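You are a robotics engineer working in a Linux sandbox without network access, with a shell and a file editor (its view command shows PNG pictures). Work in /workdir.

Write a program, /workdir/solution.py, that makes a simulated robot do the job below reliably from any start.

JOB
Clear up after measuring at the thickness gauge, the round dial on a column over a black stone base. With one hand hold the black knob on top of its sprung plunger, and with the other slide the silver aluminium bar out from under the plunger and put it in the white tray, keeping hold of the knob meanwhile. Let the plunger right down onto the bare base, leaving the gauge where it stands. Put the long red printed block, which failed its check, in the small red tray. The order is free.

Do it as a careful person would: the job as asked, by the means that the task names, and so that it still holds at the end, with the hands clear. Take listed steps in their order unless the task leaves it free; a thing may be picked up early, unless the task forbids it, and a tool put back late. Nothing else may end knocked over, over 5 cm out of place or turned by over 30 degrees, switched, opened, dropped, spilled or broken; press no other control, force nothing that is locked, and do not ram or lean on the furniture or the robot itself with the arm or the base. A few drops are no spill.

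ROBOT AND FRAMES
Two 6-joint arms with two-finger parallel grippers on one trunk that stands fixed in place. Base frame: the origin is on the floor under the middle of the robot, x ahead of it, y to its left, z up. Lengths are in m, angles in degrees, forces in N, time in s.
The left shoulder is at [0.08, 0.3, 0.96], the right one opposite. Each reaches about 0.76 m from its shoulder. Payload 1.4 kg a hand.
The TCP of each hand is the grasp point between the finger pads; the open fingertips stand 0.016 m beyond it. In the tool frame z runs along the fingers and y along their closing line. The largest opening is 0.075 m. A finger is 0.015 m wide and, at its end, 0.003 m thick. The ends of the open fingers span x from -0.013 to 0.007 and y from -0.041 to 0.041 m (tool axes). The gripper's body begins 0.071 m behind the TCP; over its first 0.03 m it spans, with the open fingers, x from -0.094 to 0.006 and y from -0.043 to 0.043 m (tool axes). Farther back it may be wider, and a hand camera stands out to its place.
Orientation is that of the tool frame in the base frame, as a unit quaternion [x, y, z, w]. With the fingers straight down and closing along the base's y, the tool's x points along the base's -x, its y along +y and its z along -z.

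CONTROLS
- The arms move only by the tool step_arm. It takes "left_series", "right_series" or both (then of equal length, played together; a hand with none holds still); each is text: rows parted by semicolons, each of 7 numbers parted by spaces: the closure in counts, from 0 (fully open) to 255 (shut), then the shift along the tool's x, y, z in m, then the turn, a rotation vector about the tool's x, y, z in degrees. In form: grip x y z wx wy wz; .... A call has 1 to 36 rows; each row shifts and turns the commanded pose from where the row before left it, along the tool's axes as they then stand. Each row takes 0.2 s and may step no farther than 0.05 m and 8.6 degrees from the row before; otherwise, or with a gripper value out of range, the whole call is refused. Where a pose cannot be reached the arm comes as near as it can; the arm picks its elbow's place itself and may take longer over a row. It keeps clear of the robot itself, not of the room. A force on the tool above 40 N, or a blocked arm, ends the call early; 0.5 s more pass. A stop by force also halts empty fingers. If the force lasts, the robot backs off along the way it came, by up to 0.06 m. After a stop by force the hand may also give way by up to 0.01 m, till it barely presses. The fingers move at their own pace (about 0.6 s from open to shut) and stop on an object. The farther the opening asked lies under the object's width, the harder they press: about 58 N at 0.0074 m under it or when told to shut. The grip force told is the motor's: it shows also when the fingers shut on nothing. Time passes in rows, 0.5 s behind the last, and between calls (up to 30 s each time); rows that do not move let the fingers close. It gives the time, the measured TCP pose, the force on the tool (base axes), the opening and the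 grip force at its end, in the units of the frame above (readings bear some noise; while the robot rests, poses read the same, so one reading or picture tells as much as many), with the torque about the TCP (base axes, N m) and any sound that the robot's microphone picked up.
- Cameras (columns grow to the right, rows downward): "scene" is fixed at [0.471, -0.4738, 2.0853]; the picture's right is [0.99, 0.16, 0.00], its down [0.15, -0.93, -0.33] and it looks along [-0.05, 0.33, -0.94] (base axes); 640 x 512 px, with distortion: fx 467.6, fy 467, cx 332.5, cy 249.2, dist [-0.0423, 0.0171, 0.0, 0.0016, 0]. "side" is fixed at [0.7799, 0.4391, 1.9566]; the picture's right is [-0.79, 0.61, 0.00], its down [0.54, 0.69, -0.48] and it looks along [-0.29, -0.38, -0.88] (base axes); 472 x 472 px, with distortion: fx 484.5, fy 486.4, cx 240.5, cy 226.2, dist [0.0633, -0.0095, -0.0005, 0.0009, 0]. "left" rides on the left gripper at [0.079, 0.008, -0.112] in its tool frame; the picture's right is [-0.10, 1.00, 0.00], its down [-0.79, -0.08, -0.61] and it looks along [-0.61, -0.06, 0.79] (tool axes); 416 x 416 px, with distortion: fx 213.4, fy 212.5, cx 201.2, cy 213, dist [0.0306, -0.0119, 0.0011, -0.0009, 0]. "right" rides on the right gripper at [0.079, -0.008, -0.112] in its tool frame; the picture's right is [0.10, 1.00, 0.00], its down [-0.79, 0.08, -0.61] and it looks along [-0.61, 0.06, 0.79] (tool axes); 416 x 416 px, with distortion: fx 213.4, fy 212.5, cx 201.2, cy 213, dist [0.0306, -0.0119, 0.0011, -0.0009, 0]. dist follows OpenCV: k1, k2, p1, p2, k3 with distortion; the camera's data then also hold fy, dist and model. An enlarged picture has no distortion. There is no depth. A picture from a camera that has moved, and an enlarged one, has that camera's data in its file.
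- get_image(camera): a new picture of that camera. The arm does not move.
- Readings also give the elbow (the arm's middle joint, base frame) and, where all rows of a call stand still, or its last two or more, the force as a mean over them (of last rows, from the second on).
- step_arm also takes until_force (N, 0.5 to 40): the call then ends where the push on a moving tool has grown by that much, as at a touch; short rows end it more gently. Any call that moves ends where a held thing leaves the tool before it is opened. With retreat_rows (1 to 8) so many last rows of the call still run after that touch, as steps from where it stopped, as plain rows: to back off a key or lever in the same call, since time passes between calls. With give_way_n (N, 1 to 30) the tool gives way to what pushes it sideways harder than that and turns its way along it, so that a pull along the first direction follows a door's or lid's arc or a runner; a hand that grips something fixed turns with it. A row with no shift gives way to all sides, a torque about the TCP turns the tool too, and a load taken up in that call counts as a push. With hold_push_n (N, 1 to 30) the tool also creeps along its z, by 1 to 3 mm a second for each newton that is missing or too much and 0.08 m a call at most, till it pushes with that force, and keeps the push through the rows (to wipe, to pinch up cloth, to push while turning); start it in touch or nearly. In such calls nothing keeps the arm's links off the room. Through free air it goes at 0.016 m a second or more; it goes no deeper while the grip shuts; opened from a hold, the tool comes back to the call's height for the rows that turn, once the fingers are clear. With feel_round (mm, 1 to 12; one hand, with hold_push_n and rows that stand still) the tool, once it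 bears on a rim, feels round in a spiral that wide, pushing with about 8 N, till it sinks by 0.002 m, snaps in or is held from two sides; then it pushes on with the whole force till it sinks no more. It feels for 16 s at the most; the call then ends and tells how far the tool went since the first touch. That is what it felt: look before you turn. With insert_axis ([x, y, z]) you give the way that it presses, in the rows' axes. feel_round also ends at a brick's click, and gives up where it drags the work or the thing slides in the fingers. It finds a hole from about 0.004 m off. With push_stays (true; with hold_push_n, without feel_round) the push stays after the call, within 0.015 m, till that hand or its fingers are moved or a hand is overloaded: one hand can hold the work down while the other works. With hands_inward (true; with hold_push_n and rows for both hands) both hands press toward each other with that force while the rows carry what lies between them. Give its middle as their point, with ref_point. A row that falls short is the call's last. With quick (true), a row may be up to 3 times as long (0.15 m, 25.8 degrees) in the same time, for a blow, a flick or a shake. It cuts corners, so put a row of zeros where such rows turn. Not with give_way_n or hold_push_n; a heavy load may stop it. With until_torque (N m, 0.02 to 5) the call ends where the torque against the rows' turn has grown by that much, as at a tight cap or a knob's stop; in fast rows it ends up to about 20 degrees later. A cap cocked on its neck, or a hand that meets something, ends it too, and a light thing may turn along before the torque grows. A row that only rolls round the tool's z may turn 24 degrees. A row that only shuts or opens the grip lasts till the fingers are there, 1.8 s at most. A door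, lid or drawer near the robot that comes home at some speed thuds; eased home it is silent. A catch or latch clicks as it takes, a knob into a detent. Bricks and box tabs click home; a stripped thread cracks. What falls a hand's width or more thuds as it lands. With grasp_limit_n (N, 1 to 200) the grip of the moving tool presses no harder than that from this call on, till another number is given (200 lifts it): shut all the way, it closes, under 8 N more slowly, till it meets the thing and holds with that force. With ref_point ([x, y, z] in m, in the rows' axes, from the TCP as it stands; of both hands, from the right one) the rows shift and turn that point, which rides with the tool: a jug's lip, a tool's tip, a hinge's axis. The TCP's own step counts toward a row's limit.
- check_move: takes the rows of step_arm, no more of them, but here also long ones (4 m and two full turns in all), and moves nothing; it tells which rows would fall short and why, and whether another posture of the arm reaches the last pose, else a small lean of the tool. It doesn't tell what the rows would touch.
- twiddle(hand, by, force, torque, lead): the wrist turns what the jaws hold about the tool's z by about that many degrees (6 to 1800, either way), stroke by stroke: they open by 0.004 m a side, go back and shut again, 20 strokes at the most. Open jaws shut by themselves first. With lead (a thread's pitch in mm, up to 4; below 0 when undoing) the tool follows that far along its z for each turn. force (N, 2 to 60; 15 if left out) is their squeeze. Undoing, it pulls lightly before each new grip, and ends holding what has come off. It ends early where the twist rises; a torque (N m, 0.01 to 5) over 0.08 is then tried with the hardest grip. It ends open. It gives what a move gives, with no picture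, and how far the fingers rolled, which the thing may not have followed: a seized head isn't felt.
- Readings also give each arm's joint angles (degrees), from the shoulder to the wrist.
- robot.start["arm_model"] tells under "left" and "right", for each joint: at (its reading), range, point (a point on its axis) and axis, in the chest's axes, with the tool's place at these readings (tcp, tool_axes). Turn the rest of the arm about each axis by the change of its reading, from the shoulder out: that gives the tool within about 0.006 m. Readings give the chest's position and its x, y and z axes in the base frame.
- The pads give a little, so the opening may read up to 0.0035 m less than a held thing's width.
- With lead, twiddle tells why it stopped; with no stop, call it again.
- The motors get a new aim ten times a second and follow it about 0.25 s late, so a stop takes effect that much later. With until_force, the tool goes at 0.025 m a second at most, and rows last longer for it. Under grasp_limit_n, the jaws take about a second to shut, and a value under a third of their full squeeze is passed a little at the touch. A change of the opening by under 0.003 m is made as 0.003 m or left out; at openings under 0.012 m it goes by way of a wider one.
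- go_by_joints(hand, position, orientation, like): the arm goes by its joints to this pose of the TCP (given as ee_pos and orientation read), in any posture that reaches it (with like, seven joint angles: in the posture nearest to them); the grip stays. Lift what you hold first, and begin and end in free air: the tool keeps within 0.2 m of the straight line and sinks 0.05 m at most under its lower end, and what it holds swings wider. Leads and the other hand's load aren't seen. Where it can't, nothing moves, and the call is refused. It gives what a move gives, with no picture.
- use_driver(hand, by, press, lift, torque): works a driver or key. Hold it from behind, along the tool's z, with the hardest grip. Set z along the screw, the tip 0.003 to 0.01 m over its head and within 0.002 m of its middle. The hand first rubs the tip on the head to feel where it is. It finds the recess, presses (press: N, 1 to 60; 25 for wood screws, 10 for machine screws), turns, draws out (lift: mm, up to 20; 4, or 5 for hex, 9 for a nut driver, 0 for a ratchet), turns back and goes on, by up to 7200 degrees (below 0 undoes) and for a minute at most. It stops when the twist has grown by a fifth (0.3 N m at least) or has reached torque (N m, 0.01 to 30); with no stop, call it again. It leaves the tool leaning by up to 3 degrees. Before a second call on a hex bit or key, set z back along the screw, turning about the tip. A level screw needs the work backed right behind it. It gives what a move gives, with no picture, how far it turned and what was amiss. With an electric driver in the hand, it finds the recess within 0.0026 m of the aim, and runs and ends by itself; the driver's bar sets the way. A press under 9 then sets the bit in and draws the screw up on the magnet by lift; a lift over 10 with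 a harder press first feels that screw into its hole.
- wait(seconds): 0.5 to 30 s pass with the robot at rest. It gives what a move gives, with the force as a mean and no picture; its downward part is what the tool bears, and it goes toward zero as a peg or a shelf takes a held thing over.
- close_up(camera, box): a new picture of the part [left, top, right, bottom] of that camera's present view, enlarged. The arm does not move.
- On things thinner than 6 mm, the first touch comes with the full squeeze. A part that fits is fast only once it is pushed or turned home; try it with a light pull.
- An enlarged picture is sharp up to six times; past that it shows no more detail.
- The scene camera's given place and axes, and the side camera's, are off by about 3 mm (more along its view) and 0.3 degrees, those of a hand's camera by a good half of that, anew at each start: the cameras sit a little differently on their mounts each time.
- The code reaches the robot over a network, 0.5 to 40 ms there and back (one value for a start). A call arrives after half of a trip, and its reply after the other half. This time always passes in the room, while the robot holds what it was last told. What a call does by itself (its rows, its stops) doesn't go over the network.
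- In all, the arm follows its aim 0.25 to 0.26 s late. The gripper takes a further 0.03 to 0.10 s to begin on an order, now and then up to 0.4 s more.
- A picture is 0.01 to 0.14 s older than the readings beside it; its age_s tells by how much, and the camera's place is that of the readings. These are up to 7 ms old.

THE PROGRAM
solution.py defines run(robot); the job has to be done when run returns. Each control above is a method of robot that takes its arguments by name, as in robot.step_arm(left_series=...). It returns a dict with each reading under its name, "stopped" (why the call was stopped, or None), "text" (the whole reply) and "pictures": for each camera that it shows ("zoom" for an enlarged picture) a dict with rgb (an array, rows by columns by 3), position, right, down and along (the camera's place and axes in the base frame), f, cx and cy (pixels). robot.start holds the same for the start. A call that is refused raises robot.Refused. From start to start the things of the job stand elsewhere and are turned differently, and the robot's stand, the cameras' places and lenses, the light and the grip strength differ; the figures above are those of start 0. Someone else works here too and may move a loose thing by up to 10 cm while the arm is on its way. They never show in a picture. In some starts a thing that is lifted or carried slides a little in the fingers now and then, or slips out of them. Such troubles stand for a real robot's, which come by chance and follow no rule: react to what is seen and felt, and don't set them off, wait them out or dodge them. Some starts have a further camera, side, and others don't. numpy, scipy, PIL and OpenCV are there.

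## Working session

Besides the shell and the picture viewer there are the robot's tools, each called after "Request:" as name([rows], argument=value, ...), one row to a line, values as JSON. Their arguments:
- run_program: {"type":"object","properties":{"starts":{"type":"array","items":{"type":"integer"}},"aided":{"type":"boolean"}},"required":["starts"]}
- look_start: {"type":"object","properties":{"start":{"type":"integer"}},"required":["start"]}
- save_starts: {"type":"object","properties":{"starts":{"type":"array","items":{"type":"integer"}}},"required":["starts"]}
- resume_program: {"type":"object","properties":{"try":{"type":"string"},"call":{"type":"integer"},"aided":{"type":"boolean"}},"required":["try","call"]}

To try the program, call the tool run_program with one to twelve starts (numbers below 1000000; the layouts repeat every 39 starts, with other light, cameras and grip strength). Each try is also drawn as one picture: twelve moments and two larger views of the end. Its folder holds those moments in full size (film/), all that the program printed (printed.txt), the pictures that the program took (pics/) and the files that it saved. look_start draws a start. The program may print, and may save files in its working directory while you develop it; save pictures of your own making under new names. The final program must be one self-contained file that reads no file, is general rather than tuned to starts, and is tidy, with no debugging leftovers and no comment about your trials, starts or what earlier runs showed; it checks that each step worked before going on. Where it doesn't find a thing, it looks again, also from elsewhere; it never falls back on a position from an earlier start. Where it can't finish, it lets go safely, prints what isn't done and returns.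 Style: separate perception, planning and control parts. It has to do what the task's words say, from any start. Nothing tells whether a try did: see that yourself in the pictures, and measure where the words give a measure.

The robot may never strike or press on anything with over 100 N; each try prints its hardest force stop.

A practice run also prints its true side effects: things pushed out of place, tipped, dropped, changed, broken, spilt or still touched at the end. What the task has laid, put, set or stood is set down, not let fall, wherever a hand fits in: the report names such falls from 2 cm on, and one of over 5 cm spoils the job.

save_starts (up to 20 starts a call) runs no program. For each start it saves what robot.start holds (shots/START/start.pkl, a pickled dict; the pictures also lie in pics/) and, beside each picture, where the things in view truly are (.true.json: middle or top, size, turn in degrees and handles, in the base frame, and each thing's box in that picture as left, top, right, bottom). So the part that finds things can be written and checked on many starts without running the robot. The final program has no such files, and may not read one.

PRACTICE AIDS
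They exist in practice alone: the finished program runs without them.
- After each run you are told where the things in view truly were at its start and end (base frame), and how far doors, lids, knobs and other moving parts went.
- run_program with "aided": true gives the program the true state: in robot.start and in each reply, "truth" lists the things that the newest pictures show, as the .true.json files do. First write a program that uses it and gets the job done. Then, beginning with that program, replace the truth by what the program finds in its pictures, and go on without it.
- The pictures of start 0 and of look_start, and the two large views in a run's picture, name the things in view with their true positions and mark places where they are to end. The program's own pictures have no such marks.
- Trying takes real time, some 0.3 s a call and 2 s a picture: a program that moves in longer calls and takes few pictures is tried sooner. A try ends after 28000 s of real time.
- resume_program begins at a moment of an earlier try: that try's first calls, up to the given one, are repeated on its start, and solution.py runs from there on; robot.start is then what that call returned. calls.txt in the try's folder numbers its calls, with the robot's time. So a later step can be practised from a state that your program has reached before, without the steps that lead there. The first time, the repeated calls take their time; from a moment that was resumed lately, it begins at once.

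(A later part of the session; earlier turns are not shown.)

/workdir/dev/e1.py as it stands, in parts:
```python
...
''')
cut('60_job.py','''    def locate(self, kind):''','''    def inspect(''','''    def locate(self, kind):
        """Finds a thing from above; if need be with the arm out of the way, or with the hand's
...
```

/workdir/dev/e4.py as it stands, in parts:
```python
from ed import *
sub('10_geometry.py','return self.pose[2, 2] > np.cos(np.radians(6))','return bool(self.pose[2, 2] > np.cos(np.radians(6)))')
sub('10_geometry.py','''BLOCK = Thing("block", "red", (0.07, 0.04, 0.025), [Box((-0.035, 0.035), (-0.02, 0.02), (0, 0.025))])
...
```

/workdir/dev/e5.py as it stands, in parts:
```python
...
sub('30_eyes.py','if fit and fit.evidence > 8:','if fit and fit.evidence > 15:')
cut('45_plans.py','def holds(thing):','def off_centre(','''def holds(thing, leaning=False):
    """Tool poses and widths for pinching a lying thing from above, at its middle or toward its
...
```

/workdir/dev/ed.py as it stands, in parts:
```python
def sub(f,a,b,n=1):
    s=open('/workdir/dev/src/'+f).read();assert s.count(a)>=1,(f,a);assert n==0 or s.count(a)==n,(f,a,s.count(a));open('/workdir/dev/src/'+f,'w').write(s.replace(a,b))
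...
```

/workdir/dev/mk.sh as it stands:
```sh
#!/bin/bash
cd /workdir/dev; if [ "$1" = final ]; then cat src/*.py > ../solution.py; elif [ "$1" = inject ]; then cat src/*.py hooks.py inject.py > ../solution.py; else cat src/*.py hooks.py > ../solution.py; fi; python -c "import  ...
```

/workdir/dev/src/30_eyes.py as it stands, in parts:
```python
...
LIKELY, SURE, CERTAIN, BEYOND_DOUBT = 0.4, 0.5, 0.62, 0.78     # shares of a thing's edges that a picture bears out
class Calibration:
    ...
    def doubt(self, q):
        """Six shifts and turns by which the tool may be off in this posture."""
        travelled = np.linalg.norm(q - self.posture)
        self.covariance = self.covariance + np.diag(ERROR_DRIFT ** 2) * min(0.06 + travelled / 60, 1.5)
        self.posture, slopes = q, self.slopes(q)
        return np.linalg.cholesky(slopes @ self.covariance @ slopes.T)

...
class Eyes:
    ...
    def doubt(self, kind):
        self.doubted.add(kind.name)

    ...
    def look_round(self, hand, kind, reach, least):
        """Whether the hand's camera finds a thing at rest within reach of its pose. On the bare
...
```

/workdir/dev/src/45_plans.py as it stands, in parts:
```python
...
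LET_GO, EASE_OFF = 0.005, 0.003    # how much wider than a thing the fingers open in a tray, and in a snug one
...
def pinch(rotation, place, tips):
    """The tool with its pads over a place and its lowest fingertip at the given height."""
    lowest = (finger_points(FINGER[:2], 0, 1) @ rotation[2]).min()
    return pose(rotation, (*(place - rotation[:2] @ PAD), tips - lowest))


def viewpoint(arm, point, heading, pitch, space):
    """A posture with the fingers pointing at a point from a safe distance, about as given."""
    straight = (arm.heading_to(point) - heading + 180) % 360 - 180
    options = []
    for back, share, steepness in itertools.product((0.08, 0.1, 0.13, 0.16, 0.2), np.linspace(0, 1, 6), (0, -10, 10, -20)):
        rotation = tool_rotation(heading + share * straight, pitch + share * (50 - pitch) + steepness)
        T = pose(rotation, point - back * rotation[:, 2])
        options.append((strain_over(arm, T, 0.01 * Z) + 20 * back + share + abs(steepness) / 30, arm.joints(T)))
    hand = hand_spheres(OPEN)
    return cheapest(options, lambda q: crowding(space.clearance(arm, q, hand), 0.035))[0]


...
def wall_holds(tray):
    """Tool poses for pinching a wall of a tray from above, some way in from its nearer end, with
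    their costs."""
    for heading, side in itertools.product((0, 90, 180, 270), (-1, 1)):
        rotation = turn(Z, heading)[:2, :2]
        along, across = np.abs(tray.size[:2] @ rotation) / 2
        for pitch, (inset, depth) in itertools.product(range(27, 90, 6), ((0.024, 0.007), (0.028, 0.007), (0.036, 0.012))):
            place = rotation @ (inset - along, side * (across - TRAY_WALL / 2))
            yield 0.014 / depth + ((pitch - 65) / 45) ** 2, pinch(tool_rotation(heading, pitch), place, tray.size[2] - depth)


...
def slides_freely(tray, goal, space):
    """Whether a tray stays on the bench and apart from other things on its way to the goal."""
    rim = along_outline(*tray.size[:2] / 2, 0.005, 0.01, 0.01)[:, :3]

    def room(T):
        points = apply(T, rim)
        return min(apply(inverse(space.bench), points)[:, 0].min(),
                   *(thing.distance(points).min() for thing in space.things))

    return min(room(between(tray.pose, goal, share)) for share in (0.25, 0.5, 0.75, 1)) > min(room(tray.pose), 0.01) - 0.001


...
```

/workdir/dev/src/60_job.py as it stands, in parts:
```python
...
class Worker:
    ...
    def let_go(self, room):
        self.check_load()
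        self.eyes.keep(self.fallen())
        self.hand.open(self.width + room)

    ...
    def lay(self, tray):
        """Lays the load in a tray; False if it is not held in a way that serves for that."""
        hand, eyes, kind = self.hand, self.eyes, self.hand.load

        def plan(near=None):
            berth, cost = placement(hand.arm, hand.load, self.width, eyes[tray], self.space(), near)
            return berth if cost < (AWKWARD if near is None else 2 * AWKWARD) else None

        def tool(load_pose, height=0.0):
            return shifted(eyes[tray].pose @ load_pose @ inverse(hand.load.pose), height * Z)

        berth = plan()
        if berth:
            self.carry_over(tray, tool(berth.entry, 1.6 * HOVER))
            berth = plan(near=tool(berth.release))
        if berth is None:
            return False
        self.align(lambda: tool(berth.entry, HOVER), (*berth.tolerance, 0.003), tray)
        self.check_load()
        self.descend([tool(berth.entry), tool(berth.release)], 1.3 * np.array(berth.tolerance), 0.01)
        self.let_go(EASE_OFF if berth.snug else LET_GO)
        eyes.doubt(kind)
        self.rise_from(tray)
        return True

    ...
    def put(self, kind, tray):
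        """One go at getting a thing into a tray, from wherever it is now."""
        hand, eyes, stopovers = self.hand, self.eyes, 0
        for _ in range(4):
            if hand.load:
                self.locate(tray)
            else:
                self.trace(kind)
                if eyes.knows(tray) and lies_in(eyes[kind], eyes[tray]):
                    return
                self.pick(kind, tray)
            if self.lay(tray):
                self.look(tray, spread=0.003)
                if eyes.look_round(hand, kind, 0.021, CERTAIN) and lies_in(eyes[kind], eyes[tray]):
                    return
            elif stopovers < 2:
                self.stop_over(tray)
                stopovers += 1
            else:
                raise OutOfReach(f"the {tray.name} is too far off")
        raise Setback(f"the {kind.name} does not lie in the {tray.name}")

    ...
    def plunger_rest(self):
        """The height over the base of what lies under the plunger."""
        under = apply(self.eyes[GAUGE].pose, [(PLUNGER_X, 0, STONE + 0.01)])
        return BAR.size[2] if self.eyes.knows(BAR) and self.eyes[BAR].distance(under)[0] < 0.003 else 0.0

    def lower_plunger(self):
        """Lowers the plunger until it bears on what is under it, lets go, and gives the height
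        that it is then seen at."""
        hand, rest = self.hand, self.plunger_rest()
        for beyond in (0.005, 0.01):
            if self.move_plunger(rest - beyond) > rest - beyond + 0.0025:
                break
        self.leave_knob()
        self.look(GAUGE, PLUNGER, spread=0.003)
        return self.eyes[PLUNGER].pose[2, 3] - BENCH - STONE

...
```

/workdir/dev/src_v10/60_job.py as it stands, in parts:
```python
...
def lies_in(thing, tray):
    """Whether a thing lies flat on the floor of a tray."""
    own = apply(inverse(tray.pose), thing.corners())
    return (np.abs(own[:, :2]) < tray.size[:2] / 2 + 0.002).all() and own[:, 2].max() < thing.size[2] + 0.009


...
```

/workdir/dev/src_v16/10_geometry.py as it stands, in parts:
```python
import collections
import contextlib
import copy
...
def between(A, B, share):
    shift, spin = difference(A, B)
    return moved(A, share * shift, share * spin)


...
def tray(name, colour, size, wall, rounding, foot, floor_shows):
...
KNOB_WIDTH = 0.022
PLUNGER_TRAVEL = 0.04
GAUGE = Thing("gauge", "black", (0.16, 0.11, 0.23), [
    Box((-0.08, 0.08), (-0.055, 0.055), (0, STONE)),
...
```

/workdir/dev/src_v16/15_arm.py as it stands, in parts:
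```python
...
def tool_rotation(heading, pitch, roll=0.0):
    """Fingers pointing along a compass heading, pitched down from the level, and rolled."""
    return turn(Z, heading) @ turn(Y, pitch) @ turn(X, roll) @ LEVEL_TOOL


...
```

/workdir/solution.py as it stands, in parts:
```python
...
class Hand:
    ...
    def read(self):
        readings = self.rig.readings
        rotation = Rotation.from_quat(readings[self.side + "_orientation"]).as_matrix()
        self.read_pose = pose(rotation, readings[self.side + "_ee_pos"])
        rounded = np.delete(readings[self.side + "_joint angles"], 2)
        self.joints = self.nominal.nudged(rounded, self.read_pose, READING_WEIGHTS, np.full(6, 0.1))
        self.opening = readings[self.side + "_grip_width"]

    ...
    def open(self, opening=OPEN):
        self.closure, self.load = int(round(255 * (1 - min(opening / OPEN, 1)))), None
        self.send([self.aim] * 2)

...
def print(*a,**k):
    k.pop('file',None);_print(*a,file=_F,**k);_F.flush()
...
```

View /workdir/view/a.png

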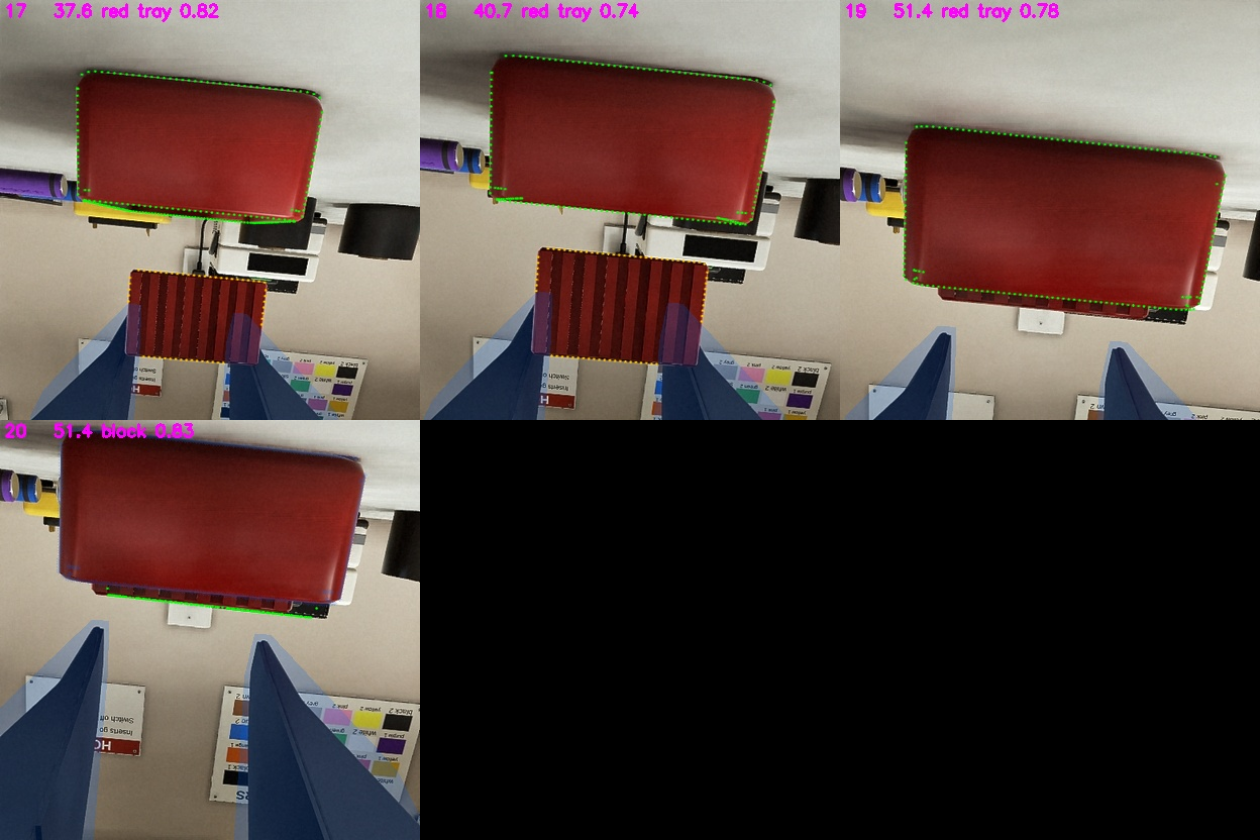

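```bash
cd /workdir/dev; cat > /tmp/e2.py <<'EOF'
from ed import *
sub('60_job.py','''                if eyes.look_round(hand, kind, 0.021, CERTAIN) and lies_in(eyes[kind], eyes[tray]):
                    return
''','''                if eyes.look_round(hand, kind, 0.021, CERTAIN) and lies_in(eyes[kind], eyes[tray]):
                    return
                eyes.doubt(kind)
''')
sub('60_job.py','''        self.let_go(EASE_OFF if berth.snug else LET_GO)
        eyes.doubt(kind)
''','''        self.let_go(EASE_OFF if berth.snug else LET_GO)
        eyes.doubt(kind)
''')
EOF
PYTHONPATH=. python /tmp/e2.py; cat src/20_picture.py src/25_search.py
```

```text
# ======================================================================================
# Perception: pictures, and fitting the shapes to the edges in them
# ======================================================================================

FAINT = 0.012                      # slope of log brightness per pixel that half counts as an edge
BY_CHANCE = 0.45                   # share of a thing's edges that a wrong fit may find borne out


def sample(image, uv):
    """Bilinear values of an image at a two-dimensional array of pixel positions."""
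    return cv2.remap(image, uv.astype(np.float32), None, cv2.INTER_LINEAR)


class Picture:
    """An undistorted picture with its camera."""

    def __init__(self, data):
        self.rgb = np.asarray(data["rgb"])
        self.eye = np.array(data["position"], float)
        self.axes = np.array([data["right"], data["down"], data["along"]], float)
        self.f = data["f"]
        self.centre = np.array([data["cx"], data["cy"]]) - 0.5
        self.size = np.array(self.rgb.shape[1::-1])
        self.covered = np.zeros(self.rgb.shape[:2], np.uint8)
        self._slopes, self._fields = None, {}

    def move(self, T):
        self.eye, self.axes = apply(T, self.eye), self.axes @ T[:3, :3].T

    def depth(self, points):
        return (points - self.eye) @ self.axes[2]

    def project(self, points):
        own = (points - self.eye) @ self.axes.T
        return self.centre + self.f * own[..., :2] / np.maximum(own[..., 2:], 0.01)

    def on_level(self, uv, z):
        """The points at height z that show at these pixels."""
        uv = np.asarray(uv, float)
        rays = (uv - self.centre) / self.f @ self.axes[:2] + self.axes[2]
        return self.eye + rays * (z - self.eye[2]) / rays[..., 2:]

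    def fill(self, mask, points, value=1):
        """Paints the convex hull of some points."""
        hull = cv2.convexHull(np.round(self.project(points)).astype(np.int32))
        cv2.fillConvexPoly(mask, hull, value)

    def shows(self, points, border=3):
        """Which points lie in the picture and are not covered by the robot."""
        uv = np.round(self.project(points)).astype(int)
        inside = (uv >= border).all(1) & (uv < self.size - border).all(1) & (self.depth(points) > 0.02)
        uv = np.clip(uv, 0, self.size - 1)
        return inside & (self.covered[uv[:, 1], uv[:, 0]] == 0)

    @property
    def slopes(self):
        """Slopes of each colour's log brightness along the columns and along the rows."""
        if self._slopes is None:
            level = cv2.GaussianBlur(np.log(self.rgb.astype(np.float32) + 25), (0, 0), 0.8)
            self._slopes = [cv2.Sobel(level, -1, 1 - k, k, scale=0.125) for k in (0, 1)]
        return self._slopes

    def edge_field(self, blur):
        """Thinned edges as blurred vectors of doubled angle; plain texture averages out in it."""
        if not self._fields:
            gx, gy = self.slopes
            doubled = np.dstack([(gx * gx - gy * gy).mean(2), (2 * gx * gy).mean(2)])
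            doubled = cv2.GaussianBlur(doubled, (0, 0), 0.7)
            power = np.linalg.norm(doubled, axis=2) + 1e-12
            angle = np.arctan2(doubled[..., 1], doubled[..., 0]) / 2
            grid = np.dstack(np.meshgrid(*map(np.arange, self.size)))
            across = np.dstack([np.cos(angle), np.sin(angle)])
            crest = (power >= sample(power, grid + across)) & (power >= sample(power, grid - across))
            self._fields[0] = doubled * (crest / (power + FAINT ** 2))[..., None]
        if blur not in self._fields:
            self._fields[blur] = cv2.GaussianBlur(self._fields[0], (0, 0), blur) * np.float32(2.5 * blur)
        return self._fields[blur]

    def edges_across(self, uv, normals, reach):
        """Offsets and strengths (0 to 1) of the edges that cross short lines along the normals."""
        offsets = np.arange(-reach, reach + 0.1, 0.5)
        tangents = normals[:, ::-1] * (1, -1)
        line = uv[:, None] + offsets[:, None] * normals[:, None]
        gx, gy = (sum(sample(g, line + k * tangents[:, None]) for k in (-1.5, 0, 1.5)) / 3 for g in self.slopes)
        nx, ny = normals[:, 0, None, None], normals[:, 1, None, None]
        across = np.sqrt(((gx * nx + gy * ny) ** 2).mean(2))
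        lengthwise = np.sqrt(((gx * ny - gy * nx) ** 2).mean(2))
        before, here, after = across[:, :-2], across[:, 1:-1], across[:, 2:]
        power = np.maximum(here - 1.5 * lengthwise[:, 1:-1], 0) ** 2
        strength = power / (power + FAINT ** 2) * ((here >= before) & (here > after))
        fine = 0.25 * (after - before) / np.maximum(2 * here - before - after, 1e-9)
        return offsets[1:-1] + np.clip(fine, -0.25, 0.25), strength


class Freedoms:
    """Ways in which some of the fitted things may move together. Each row of twists is a
    shift (m) and a rotation vector (degrees) about the pivot, as large as is to be expected."""

    def __init__(self, members, pivot, twists):
        self.members, self.pivot, self.twists = list(members), np.asarray(pivot), np.atleast_2d(twists)

    def motion(self, amounts):
        twist = amounts @ self.twists
        rotation = turn(twist[3:], 1)
        return pose(rotation, self.pivot - rotation @ self.pivot + twist[:3])

    def velocities(self, points):
        return self.twists[:, :3] + np.cross(np.radians(self.twists[:, 3:]), (points - self.pivot)[:, None])


def sliding(members, pivot, spread, spread_yaw):
    """The freedoms of things that lie on a level surface."""
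    return Freedoms(members, pivot, np.diag([spread, spread, 0, 0, 0, spread_yaw])[[0, 1, 5]])


def floating(members, pivot, spread, spread_turn):
    return Freedoms(members, pivot, np.diag([spread] * 3 + [spread_turn] * 3))


class Fit:
    """Moves things within their freedoms until their edges lie on those of a picture.
    Afterwards .things holds them as found, .seen how many points of each one's edges are in
    view, and .support which share of these the picture bears out."""

    def __init__(self, picture, things, freedoms, blockers=()):
        self.picture, self.start, self.freedoms, self.blockers = picture, things, freedoms, list(blockers)
        ends = np.cumsum([0] + [len(group.twists) for group in freedoms])
        self.slices = [slice(a, b) for a, b in zip(ends, ends[1:])]
        self.amounts, self.certainty = np.zeros(ends[-1]), np.eye(ends[-1])
        self.things, self.score = things, 0.0
        self.support, self.seen = np.zeros(len(things)), np.zeros(len(things), int)

    def placed(self, amounts):
        poses = [thing.pose for thing in self.start]
        for group, part in zip(self.freedoms, self.slices):
            motion = group.motion(amounts[part])
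            for k in group.members:
                poses[k] = motion @ poses[k]
        return [thing.at(T) for thing, T in zip(self.start, poses)]

    def linearised(self, amounts, spacing):
        """Visible edge points: pixel, normal, owner, and the pixel's change with each amount."""
        picture, things = self.picture, self.placed(amounts)
        parts = [thing.edges(picture.eye, spacing * max(picture.depth(thing.middle), 0.08) / picture.f)
                 for thing in things]
        points, directions = (np.vstack(column) for column in zip(*parts))
        owner = np.repeat(np.arange(len(things)), [len(part[0]) for part in parts])
        uv = picture.project(points)
        tangents = (picture.project(points + 1e-4 * directions) - uv) * (picture.depth(points) / picture.f)[:, None]
        length = np.linalg.norm(tangents, axis=1)
        keep = picture.shows(points) & (np.diff(np.cumsum(np.minimum(length / 0.5e-4, 1)) // 1, prepend=0) > 0)
        for thing in things + self.blockers:
            keep[keep] = ~thing.hides(picture.eye, points[keep])
        points, uv, owner = points[keep], uv[keep], owner[keep]
        normals = (tangents[keep] / length[keep, None])[:, ::-1] * (1, -1)
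        change = np.zeros((len(uv), 2, len(amounts)))
        for group, part in zip(self.freedoms, self.slices):
            own = np.isin(owner, group.members)
            nudged = picture.project(points[own, None] + 0.01 * group.velocities(points[own]))
            change[own, :, part] = (nudged - uv[own, None]).transpose(0, 2, 1) / 0.01
        return uv, normals, owner, change

    def guesses(self, count):
        """The best few amounts from a random search that narrows over ever sharper edges."""
        uv, normals, _, change = self.linearised(self.amounts, 7)
        if len(uv) < 10:
            return []
        random = np.random.default_rng(0)
        pick = random.permutation(len(uv))[:220]
        uv, normals, change = uv[pick], normals[pick], change[pick]
        doubled = np.stack([normals[:, 0] ** 2 - normals[:, 1] ** 2, 2 * normals[:, 0] * normals[:, 1]], 1)
        across = np.einsum("ni,nik->nk", normals, change)
        stiffness, ways = np.linalg.eigh(across.T @ across / len(uv))
        pixels = np.sqrt(np.maximum(stiffness, 1e-9))
        flat = change.reshape(-1, len(self.amounts)).T.astype(np.float32)

        def rate(amounts, blur):
            at = uv.astype(np.float32) + (amounts.astype(np.float32) @ flat).reshape(len(amounts), -1, 2)
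            value = np.einsum("mni,ni->m", sample(self.picture.edge_field(blur), at), doubled) / len(uv)
            return value - 0.004 * (amounts ** 2).sum(1)

        def best(amounts, blur, most):
            order = amounts[np.argsort(-rate(amounts, blur))[:1500]]
            kept = []
            while len(order) and len(kept) < most:
                kept.append(order[0])
                order = order[np.linalg.norm((order - order[0]) @ ways * pixels, axis=1) > blur]
            return np.array(kept)

        blurs = [blur for blur in (8, 5, 3, 2, 1.5) if blur <= max(pixels.max() / 2, 2)]
        kept = best(1.3 * random.standard_normal((8000, len(self.amounts))), blurs[0], 80)
        for blur, most in zip(np.repeat(blurs, 2), itertools.chain((60, 40, 30), itertools.repeat(20))):
            steps = random.standard_normal((4000, len(self.amounts))) * np.minimum(0.6 * blur / pixels, 0.6)
            kept = best(np.vstack([kept, kept[np.arange(4000) % len(kept)] + steps @ ways.T]), blur, most)
        return kept[:count]

    def refined(self, amounts, widths):
        """A copy whose edges are drawn onto the picture's, counting those within a narrowing width."""
        result = Fit(self.picture, self.start, self.freedoms, self.blockers)
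        for width in widths:
            uv, normals, owner, change = self.linearised(amounts, 4)
            if len(uv) < 10:
                return result
            offsets, strength = self.picture.edges_across(uv, normals, np.ceil(3 * width + 1))
            across = np.einsum("ni,nik->nk", normals, change)
            step = np.zeros(len(amounts))
            for _ in range(4):
                near = strength * np.exp(-0.5 * ((offsets - (across @ step)[:, None]) / width) ** 2)
                total = near.sum(1)
                aim = (near * offsets).sum(1) / (total + 1e-9)
                weighted = across.T * (total / (total + 0.25)) * 0.1 / width ** 2
                certainty = weighted @ across + np.eye(len(step))
                step = np.linalg.solve(certainty, weighted @ aim - amounts)
            amounts = amounts + step
        found = near.max(1)
        result.amounts, result.certainty, result.things = amounts, certainty, self.placed(amounts)
        result.seen = np.bincount(owner, minlength=len(self.start))
        result.support = np.bincount(owner, found, len(self.start)) / np.maximum(result.seen, 1)
        result.score = found.sum() / (len(found) + 10) - 0.003 * amounts @ amounts - result.clash
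        return result

    def solved(self, tries=5):
        results = [self.refined(guess, (3, 2, 1.3)) for guess in [self.amounts, *self.guesses(tries)]]
        return self.refined(max(results, key=lambda result: result.score).amounts, (1.3, 1.0, 1.0))

    @property
    def clash(self):
        """What is taken off the support because things would pass through the walls of trays."""
        return max(overlap(self.things, self.blockers) - 0.001, 0) / 0.015

    @property
    def evidence(self):
        """By how many edge points the first thing is borne out beyond what chance gives."""
        return (self.support[0] - self.clash - BY_CHANCE) * self.seen[0]


def likeliest(picture, guesses, freedom, blockers):
    """The best of the fits of one thing that start from several guesses."""
    return max((Fit(picture, [guess], [freedom], blockers).solved(3) for guess in guesses),
               key=lambda fit: fit.evidence)


# ======================================================================================
# Perception: where in a picture a thing may be
# ======================================================================================

MAP_CORNER, MAP_CELLS, MAP_STEP = np.array([0.2, -0.96]), (360, 850), 0.002
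SEARCH_RADIUS = 0.82               # from the nearer shoulder
SEARCH_DEPTH = 0.36                # from the bench's front edge


def likeness(rgb, colour):
    """How well each pixel goes with a colour, from 0 to 1. Glare may lighten black and red."""
    r, g, b = np.moveaxis(rgb.astype(np.float32) + 6, -1, 0)
    if colour == "red":
        return np.clip(((r - g - np.abs(g - b)) / (r + g) - 0.04) / 0.08, 0, 1)
    lightness = (r + g + b) / np.percentile(r + g + b, 70)
    greyness = np.clip((np.minimum(np.minimum(r, g), b) / np.maximum(np.maximum(r, g), b) - 0.55) / 0.15, 0, 1)
    return greyness * (np.clip(1.5 - lightness, 0.5, 1) if colour == "black" else np.clip(lightness / 0.2 - 1, 0, 1))


def colour_share(picture, thing, in_front=()):
    """How well the middle of a thing's place in a picture goes with its colour."""
    mask = np.zeros_like(picture.covered)
    picture.fill(mask, thing.middle + 0.8 * (thing.corners() - thing.middle))
    for other in in_front:
        picture.fill(mask, other.corners(), 0)
    mask = (mask > 0) & (picture.covered == 0)
    return likeness(picture.rgb, thing.colour)[mask].mean() if mask.any() else 0.0


def overflow(picture, thing, others):
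    """What is taken off the block's support because its colour goes on beyond its outline."""
    if thing.name != BLOCK.name:
        return 0.0
    band, own = np.zeros_like(picture.covered), thing.solids[0].corners() - thing.size[2] / 2 * Z
    for margin, value in ((0.012, 1), (0.003, 0)):
        picture.fill(band, thing.middle + (own + margin * np.sign(own)) @ thing.pose[:3, :3].T, value)
    for other in others:
        if other.colour == thing.colour:
            picture.fill(band, other.corners(), 0)
    band = (band > 0) & (picture.covered == 0)
    return 1.5 * likeness(picture.rgb, thing.colour)[band].mean() if band.any() else 0.0


def open_share(picture, thing, others):
    """The share of a thing's edges that neither the robot nor other things would hide."""
    points = thing.edges(picture.eye, 0.003)[0]
    points = points[~thing.hides(picture.eye, points)]
    return np.all([picture.shows(points)] + [~other.hides(picture.eye, points) for other in others], axis=0).mean()


def rectangles(picture, thing, height, bench, count):
    """Poses on the bench at which the picture shows the thing's footprint at the given height."""
    cells = np.dstack(np.meshgrid(*map(np.arange, MAP_CELLS)))
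    ground = np.dstack([MAP_CORNER + MAP_STEP * cells, np.full(cells.shape[:2], BENCH + height)])
    uv = picture.project(ground)
    visible = picture.shows(ground.reshape(-1, 3)).reshape(cells.shape[:2])
    view = Picture(dict(rgb=sample(picture.rgb, uv), position=Z, right=X, down=Y, along=Z, f=1, cx=0, cy=0))
    field = view.edge_field(1.5) * visible[..., None]
    half = thing.size[:2] / 2
    coloured = sample(likeness(picture.rgb, thing.colour), uv) * visible
    weight = np.minimum(cv2.blur(coloured, (int(2 * half[1] / MAP_STEP),) * 2) / 0.7, 1)
    weight *= np.hypot(ground[..., 0] - 0.08, np.abs(ground[..., 1]) - 0.3) < SEARCH_RADIUS
    if bench is not None:
        depth = apply(inverse(bench), ground)[..., 0]
        weight *= (depth > 0.005) & (depth < SEARCH_DEPTH)

    outline = along_outline(*half, 0.003, 0, MAP_STEP)
    reach = int(np.hypot(*half) / MAP_STEP) + 2
    best, best_yaw = np.zeros_like(coloured), np.zeros_like(coloured)
    for yaw in np.arange(-90, 90, 90 / int(reach * 0.6)):
        points, directions = (part @ turn(Z, yaw).T for part in np.hsplit(outline, 2))
        column, row = np.round(points[:, :2] / MAP_STEP + reach).astype(int).T
        angle = 2 * np.arctan2(directions[:, 0], -directions[:, 1])
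        kernel = np.zeros((2 * reach + 1, 2 * reach + 1, 2), np.float32)
        np.add.at(kernel, (row, column), np.stack([np.cos(angle), np.sin(angle)], 1) / len(outline))
        match = sum(cv2.filter2D(field[..., k], -1, kernel[..., k]) for k in (0, 1))
        best_yaw[match > best] = yaw
        best = np.maximum(best, match)

    best *= weight
    found = []
    while len(found) < count and best.max() > 0.08:
        row, column = np.unravel_index(best.argmax(), best.shape)
        found.append(standing(*ground[row, column, :2], best_yaw[row, column]))
        cv2.circle(best, (int(column), int(row)), 4, 0, -1)
    return found


def candidates(picture, thing, bench, count):
    """The likeliest few places of a thing on the bench."""
    rated = []
    for T in rectangles(picture, thing, brim(thing), bench, 80):
        fit = Fit(picture, [thing.at(T)], [sliding([0], T[:3, 3], 0.005, 3)])
        fit = fit.refined(fit.amounts, (1.5, 1.0))
        rated.append((fit.score * min(colour_share(picture, fit.things[0]) / 0.7, 1), fit.things[0]))
    best = []
    for _, found in sorted(rated, key=lambda pair: -pair[0]):
        if all(apart(found.pose, other.pose)[0] > 0.025 for other in best):
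            best.append(found)
    return best[:count]


def settled(things, supports):
    """Things as they come to rest, let down where they are, on the bench and on what stands there."""
    def cells(points):
        return np.clip(2 * (points[..., :2] - MAP_CORNER) / MAP_STEP, 0, 2 * np.array(MAP_CELLS) - 1).astype(np.int32)

    heights = np.full(2 * np.flip(MAP_CELLS), BENCH)
    solids = [apply(support.pose, solid.corners()) for support in supports for solid in support.solids]
    for corners in sorted(solids, key=lambda corners: corners[:, 2].max()):
        if corners[:, 2].min() < BENCH + 0.01:
            cv2.fillConvexPoly(heights, cv2.convexHull(cells(corners)), corners[:, 2].max())
    for thing in things:
        spread = [np.linspace(-side / 2, side / 2, int(side / 0.002) + 1) for side in thing.size[:2]]
        underside, tilt = np.array(list(itertools.product(*spread, [-thing.size[2] / 2]))), np.zeros(2)
        for step in (7, 1.2):
            tilts = tilt + step * np.array(list(itertools.product(range(-6, 7), repeat=2)))
            rotations = thing.resting().pose[:3, :3] @ Rotation.from_euler("YX", tilts, degrees=True).as_matrix()
            points = underside @ rotations.transpose(0, 2, 1) + (*thing.middle[:2], 0)
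            column, row = np.moveaxis(cells(points), -1, 0)
            levels = (heights[row, column] - points[..., 2]).max(1)
            tilt, rotation = tilts[levels.argmin()], rotations[levels.argmin()]
        yield thing.at(pose(rotation, (*thing.middle[:2], levels.min())) @ pose(place=-thing.size[2] / 2 * Z))


def resting_places(thing, supports, reach):
    """Ways in which a thing may have come to rest within reach of where it was let go, the likeliest first."""
    flat = [bedded(thing, tray) for tray in supports if len(tray.walls) and is_over(thing, tray)]
    start = (flat + [thing])[0].resting().pose
    moves = itertools.product((0, -1 / 3, 1 / 3, -2 / 3, 2 / 3, -1, 1), (0, -0.4, 0.4), (0, -400, 400))
    yield from flat
    places = [start @ standing(*reach * np.array(move), 0) for move in moves]
    yield from settled([shape.at(place) for shape in stances(thing) for place in places], supports)
```

```bash
cd /workdir/dev; cat > /tmp/e3.py <<'EOF'
from ed import *
sub('10_geometry.py','import collections\n','''"""Clears up at the thickness gauge: the red block goes into the red tray; then one hand holds the
plunger's knob while the other slides the bar out and lays it in the white tray, and the plunger is
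let down onto the base.

Geometry    poses, the shapes of the things and the arms' kinematics.
Perception  fits those shapes to the edges in pictures. The fixed cameras find the things; a hand's
            camera measures where the hand truly is beside them, and how its load sits.
Planning    free paths, grasps, ways into a tray, and where to slide a tray that is too far off.
Control     moves the soft arms in short corrected steps, and checks each skill as it goes.

Lengths are in m and angles in degrees; a pose is a 4 x 4 matrix, in the base frame unless said otherwise.
"""

import collections
''')
EOF
PYTHONPATH=. python /tmp/e3.py; ./mk.sh final; cat > /tmp/unused.py <<'EOF'
import ast,re,collections
s=open('/workdir/solution.py').read();t=ast.parse(s)
names=collections.Counter(re.findall(r'[A-Za-z_]\w*',re.sub(r'#.*','',s)))
defs=set()
for n in ast.walk(t):
    if isinstance(n,(ast.FunctionDef,ast.ClassDef)): defs.add(n.name)
for n in t.body:
    if isinstance(n,ast.Assign):
        for x in ast.walk(n.targets[0]):
            if isinstance(x,ast.Name): defs.add(x.id)
print('unused',[d for d in defs if names[d]<2])
for f in ast.walk(t):
    if isinstance(f,ast.FunctionDef):
        loads={x.id for x in ast.walk(f) if isinstance(x,ast.Name) and isinstance(x.ctx,ast.Load)}
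        st={x.id for x in ast.walk(f) if isinstance(x,ast.Name) and isinstance(x.ctx,ast.Store)}|{a.arg for a in f.args.args}
        u=st-loads-{'_','self'}
        if u: print(f.name,u)
print('long',[(i+1,len(l)) for i,l in enumerate(s.split('\n')) if len(l)>122])
print(re.findall(r'.*(?:print|open\(\'|truth|start \d).*',s))
EOF
python /tmp/unused.py
```

```text
2533 ../solution.py
unused ['__getitem__', 'PLUNGER_TRAVEL']
own_edges {'eye'}
hides {'eye'}
own_edges {'eye'}
lower_plunger {'hand'}
long [(1426, 123), (1688, 123), (1690, 125), (1719, 124)]
['    """Whether the middle of a thing is over the footprint of another."""', '    """Poses on the bench at which the picture shows the thing\'s footprint at the given height."""', '            print(f"Not done: {what}, because {setback}.")']
```

```bash
cd /workdir/dev; cat > /tmp/e4.py <<'EOF'
from ed import *
sub('10_geometry.py','PLUNGER_TRAVEL = 0.04\n','')
sub('60_job.py','        hand, rest = self.hand, self.plunger_rest()\n','        rest = self.plunger_rest()\n')
sub('45_plans.py','''    for back, share, steepness in itertools.product((0.08, 0.1, 0.13, 0.16, 0.2), np.linspace(0, 1, 6), (0, -10, 10, -20)):
''','''    distances = (0.08, 0.1, 0.13, 0.16, 0.2)
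    for back, share, steepness in itertools.product(distances, np.linspace(0, 1, 6), (0, -10, 10, -20)):
''')
sub('45_plans.py','''    for heading, side in itertools.product((0, 90, 180, 270), (-1, 1)):
''','''    bites = ((0.024, 0.007), (0.028, 0.007), (0.036, 0.012))
    for heading, side in itertools.product((0, 90, 180, 270), (-1, 1)):
''')
sub('45_plans.py','''itertools.product(range(27, 90, 6), ((0.024, 0.007), (0.028, 0.007), (0.036, 0.012))):''','''itertools.product(range(27, 90, 6), bites):''')
sub('45_plans.py','''            yield 0.014 / depth + ((pitch - 65) / 45) ** 2, pinch(tool_rotation(heading, pitch), place, tray.size[2] - depth)
''','''            tool = pinch(tool_rotation(heading, pitch), place, tray.size[2] - depth)
            yield 0.014 / depth + ((pitch - 65) / 45) ** 2, tool
''')
sub('45_plans.py','''    return min(room(between(tray.pose, goal, share)) for share in (0.25, 0.5, 0.75, 1)) > min(room(tray.pose), 0.01) - 0.001
''','''    least = min(room(tray.pose), 0.01) - 0.001
    return all(room(between(tray.pose, goal, share)) > least for share in (0.25, 0.5, 0.75, 1))
''')
EOF
PYTHONPATH=. python /tmp/e4.py; ./mk.sh final; python /tmp/unused.py; cp -r src src_v17
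```

```text
2536 ../solution.py
unused ['__getitem__']
own_edges {'eye'}
hides {'eye'}
own_edges {'eye'}
long []
['    """Whether the middle of a thing is over the footprint of another."""', '    """Poses on the bench at which the picture shows the thing\'s footprint at the given height."""', '            print(f"Not done: {what}, because {setback}.")']
```

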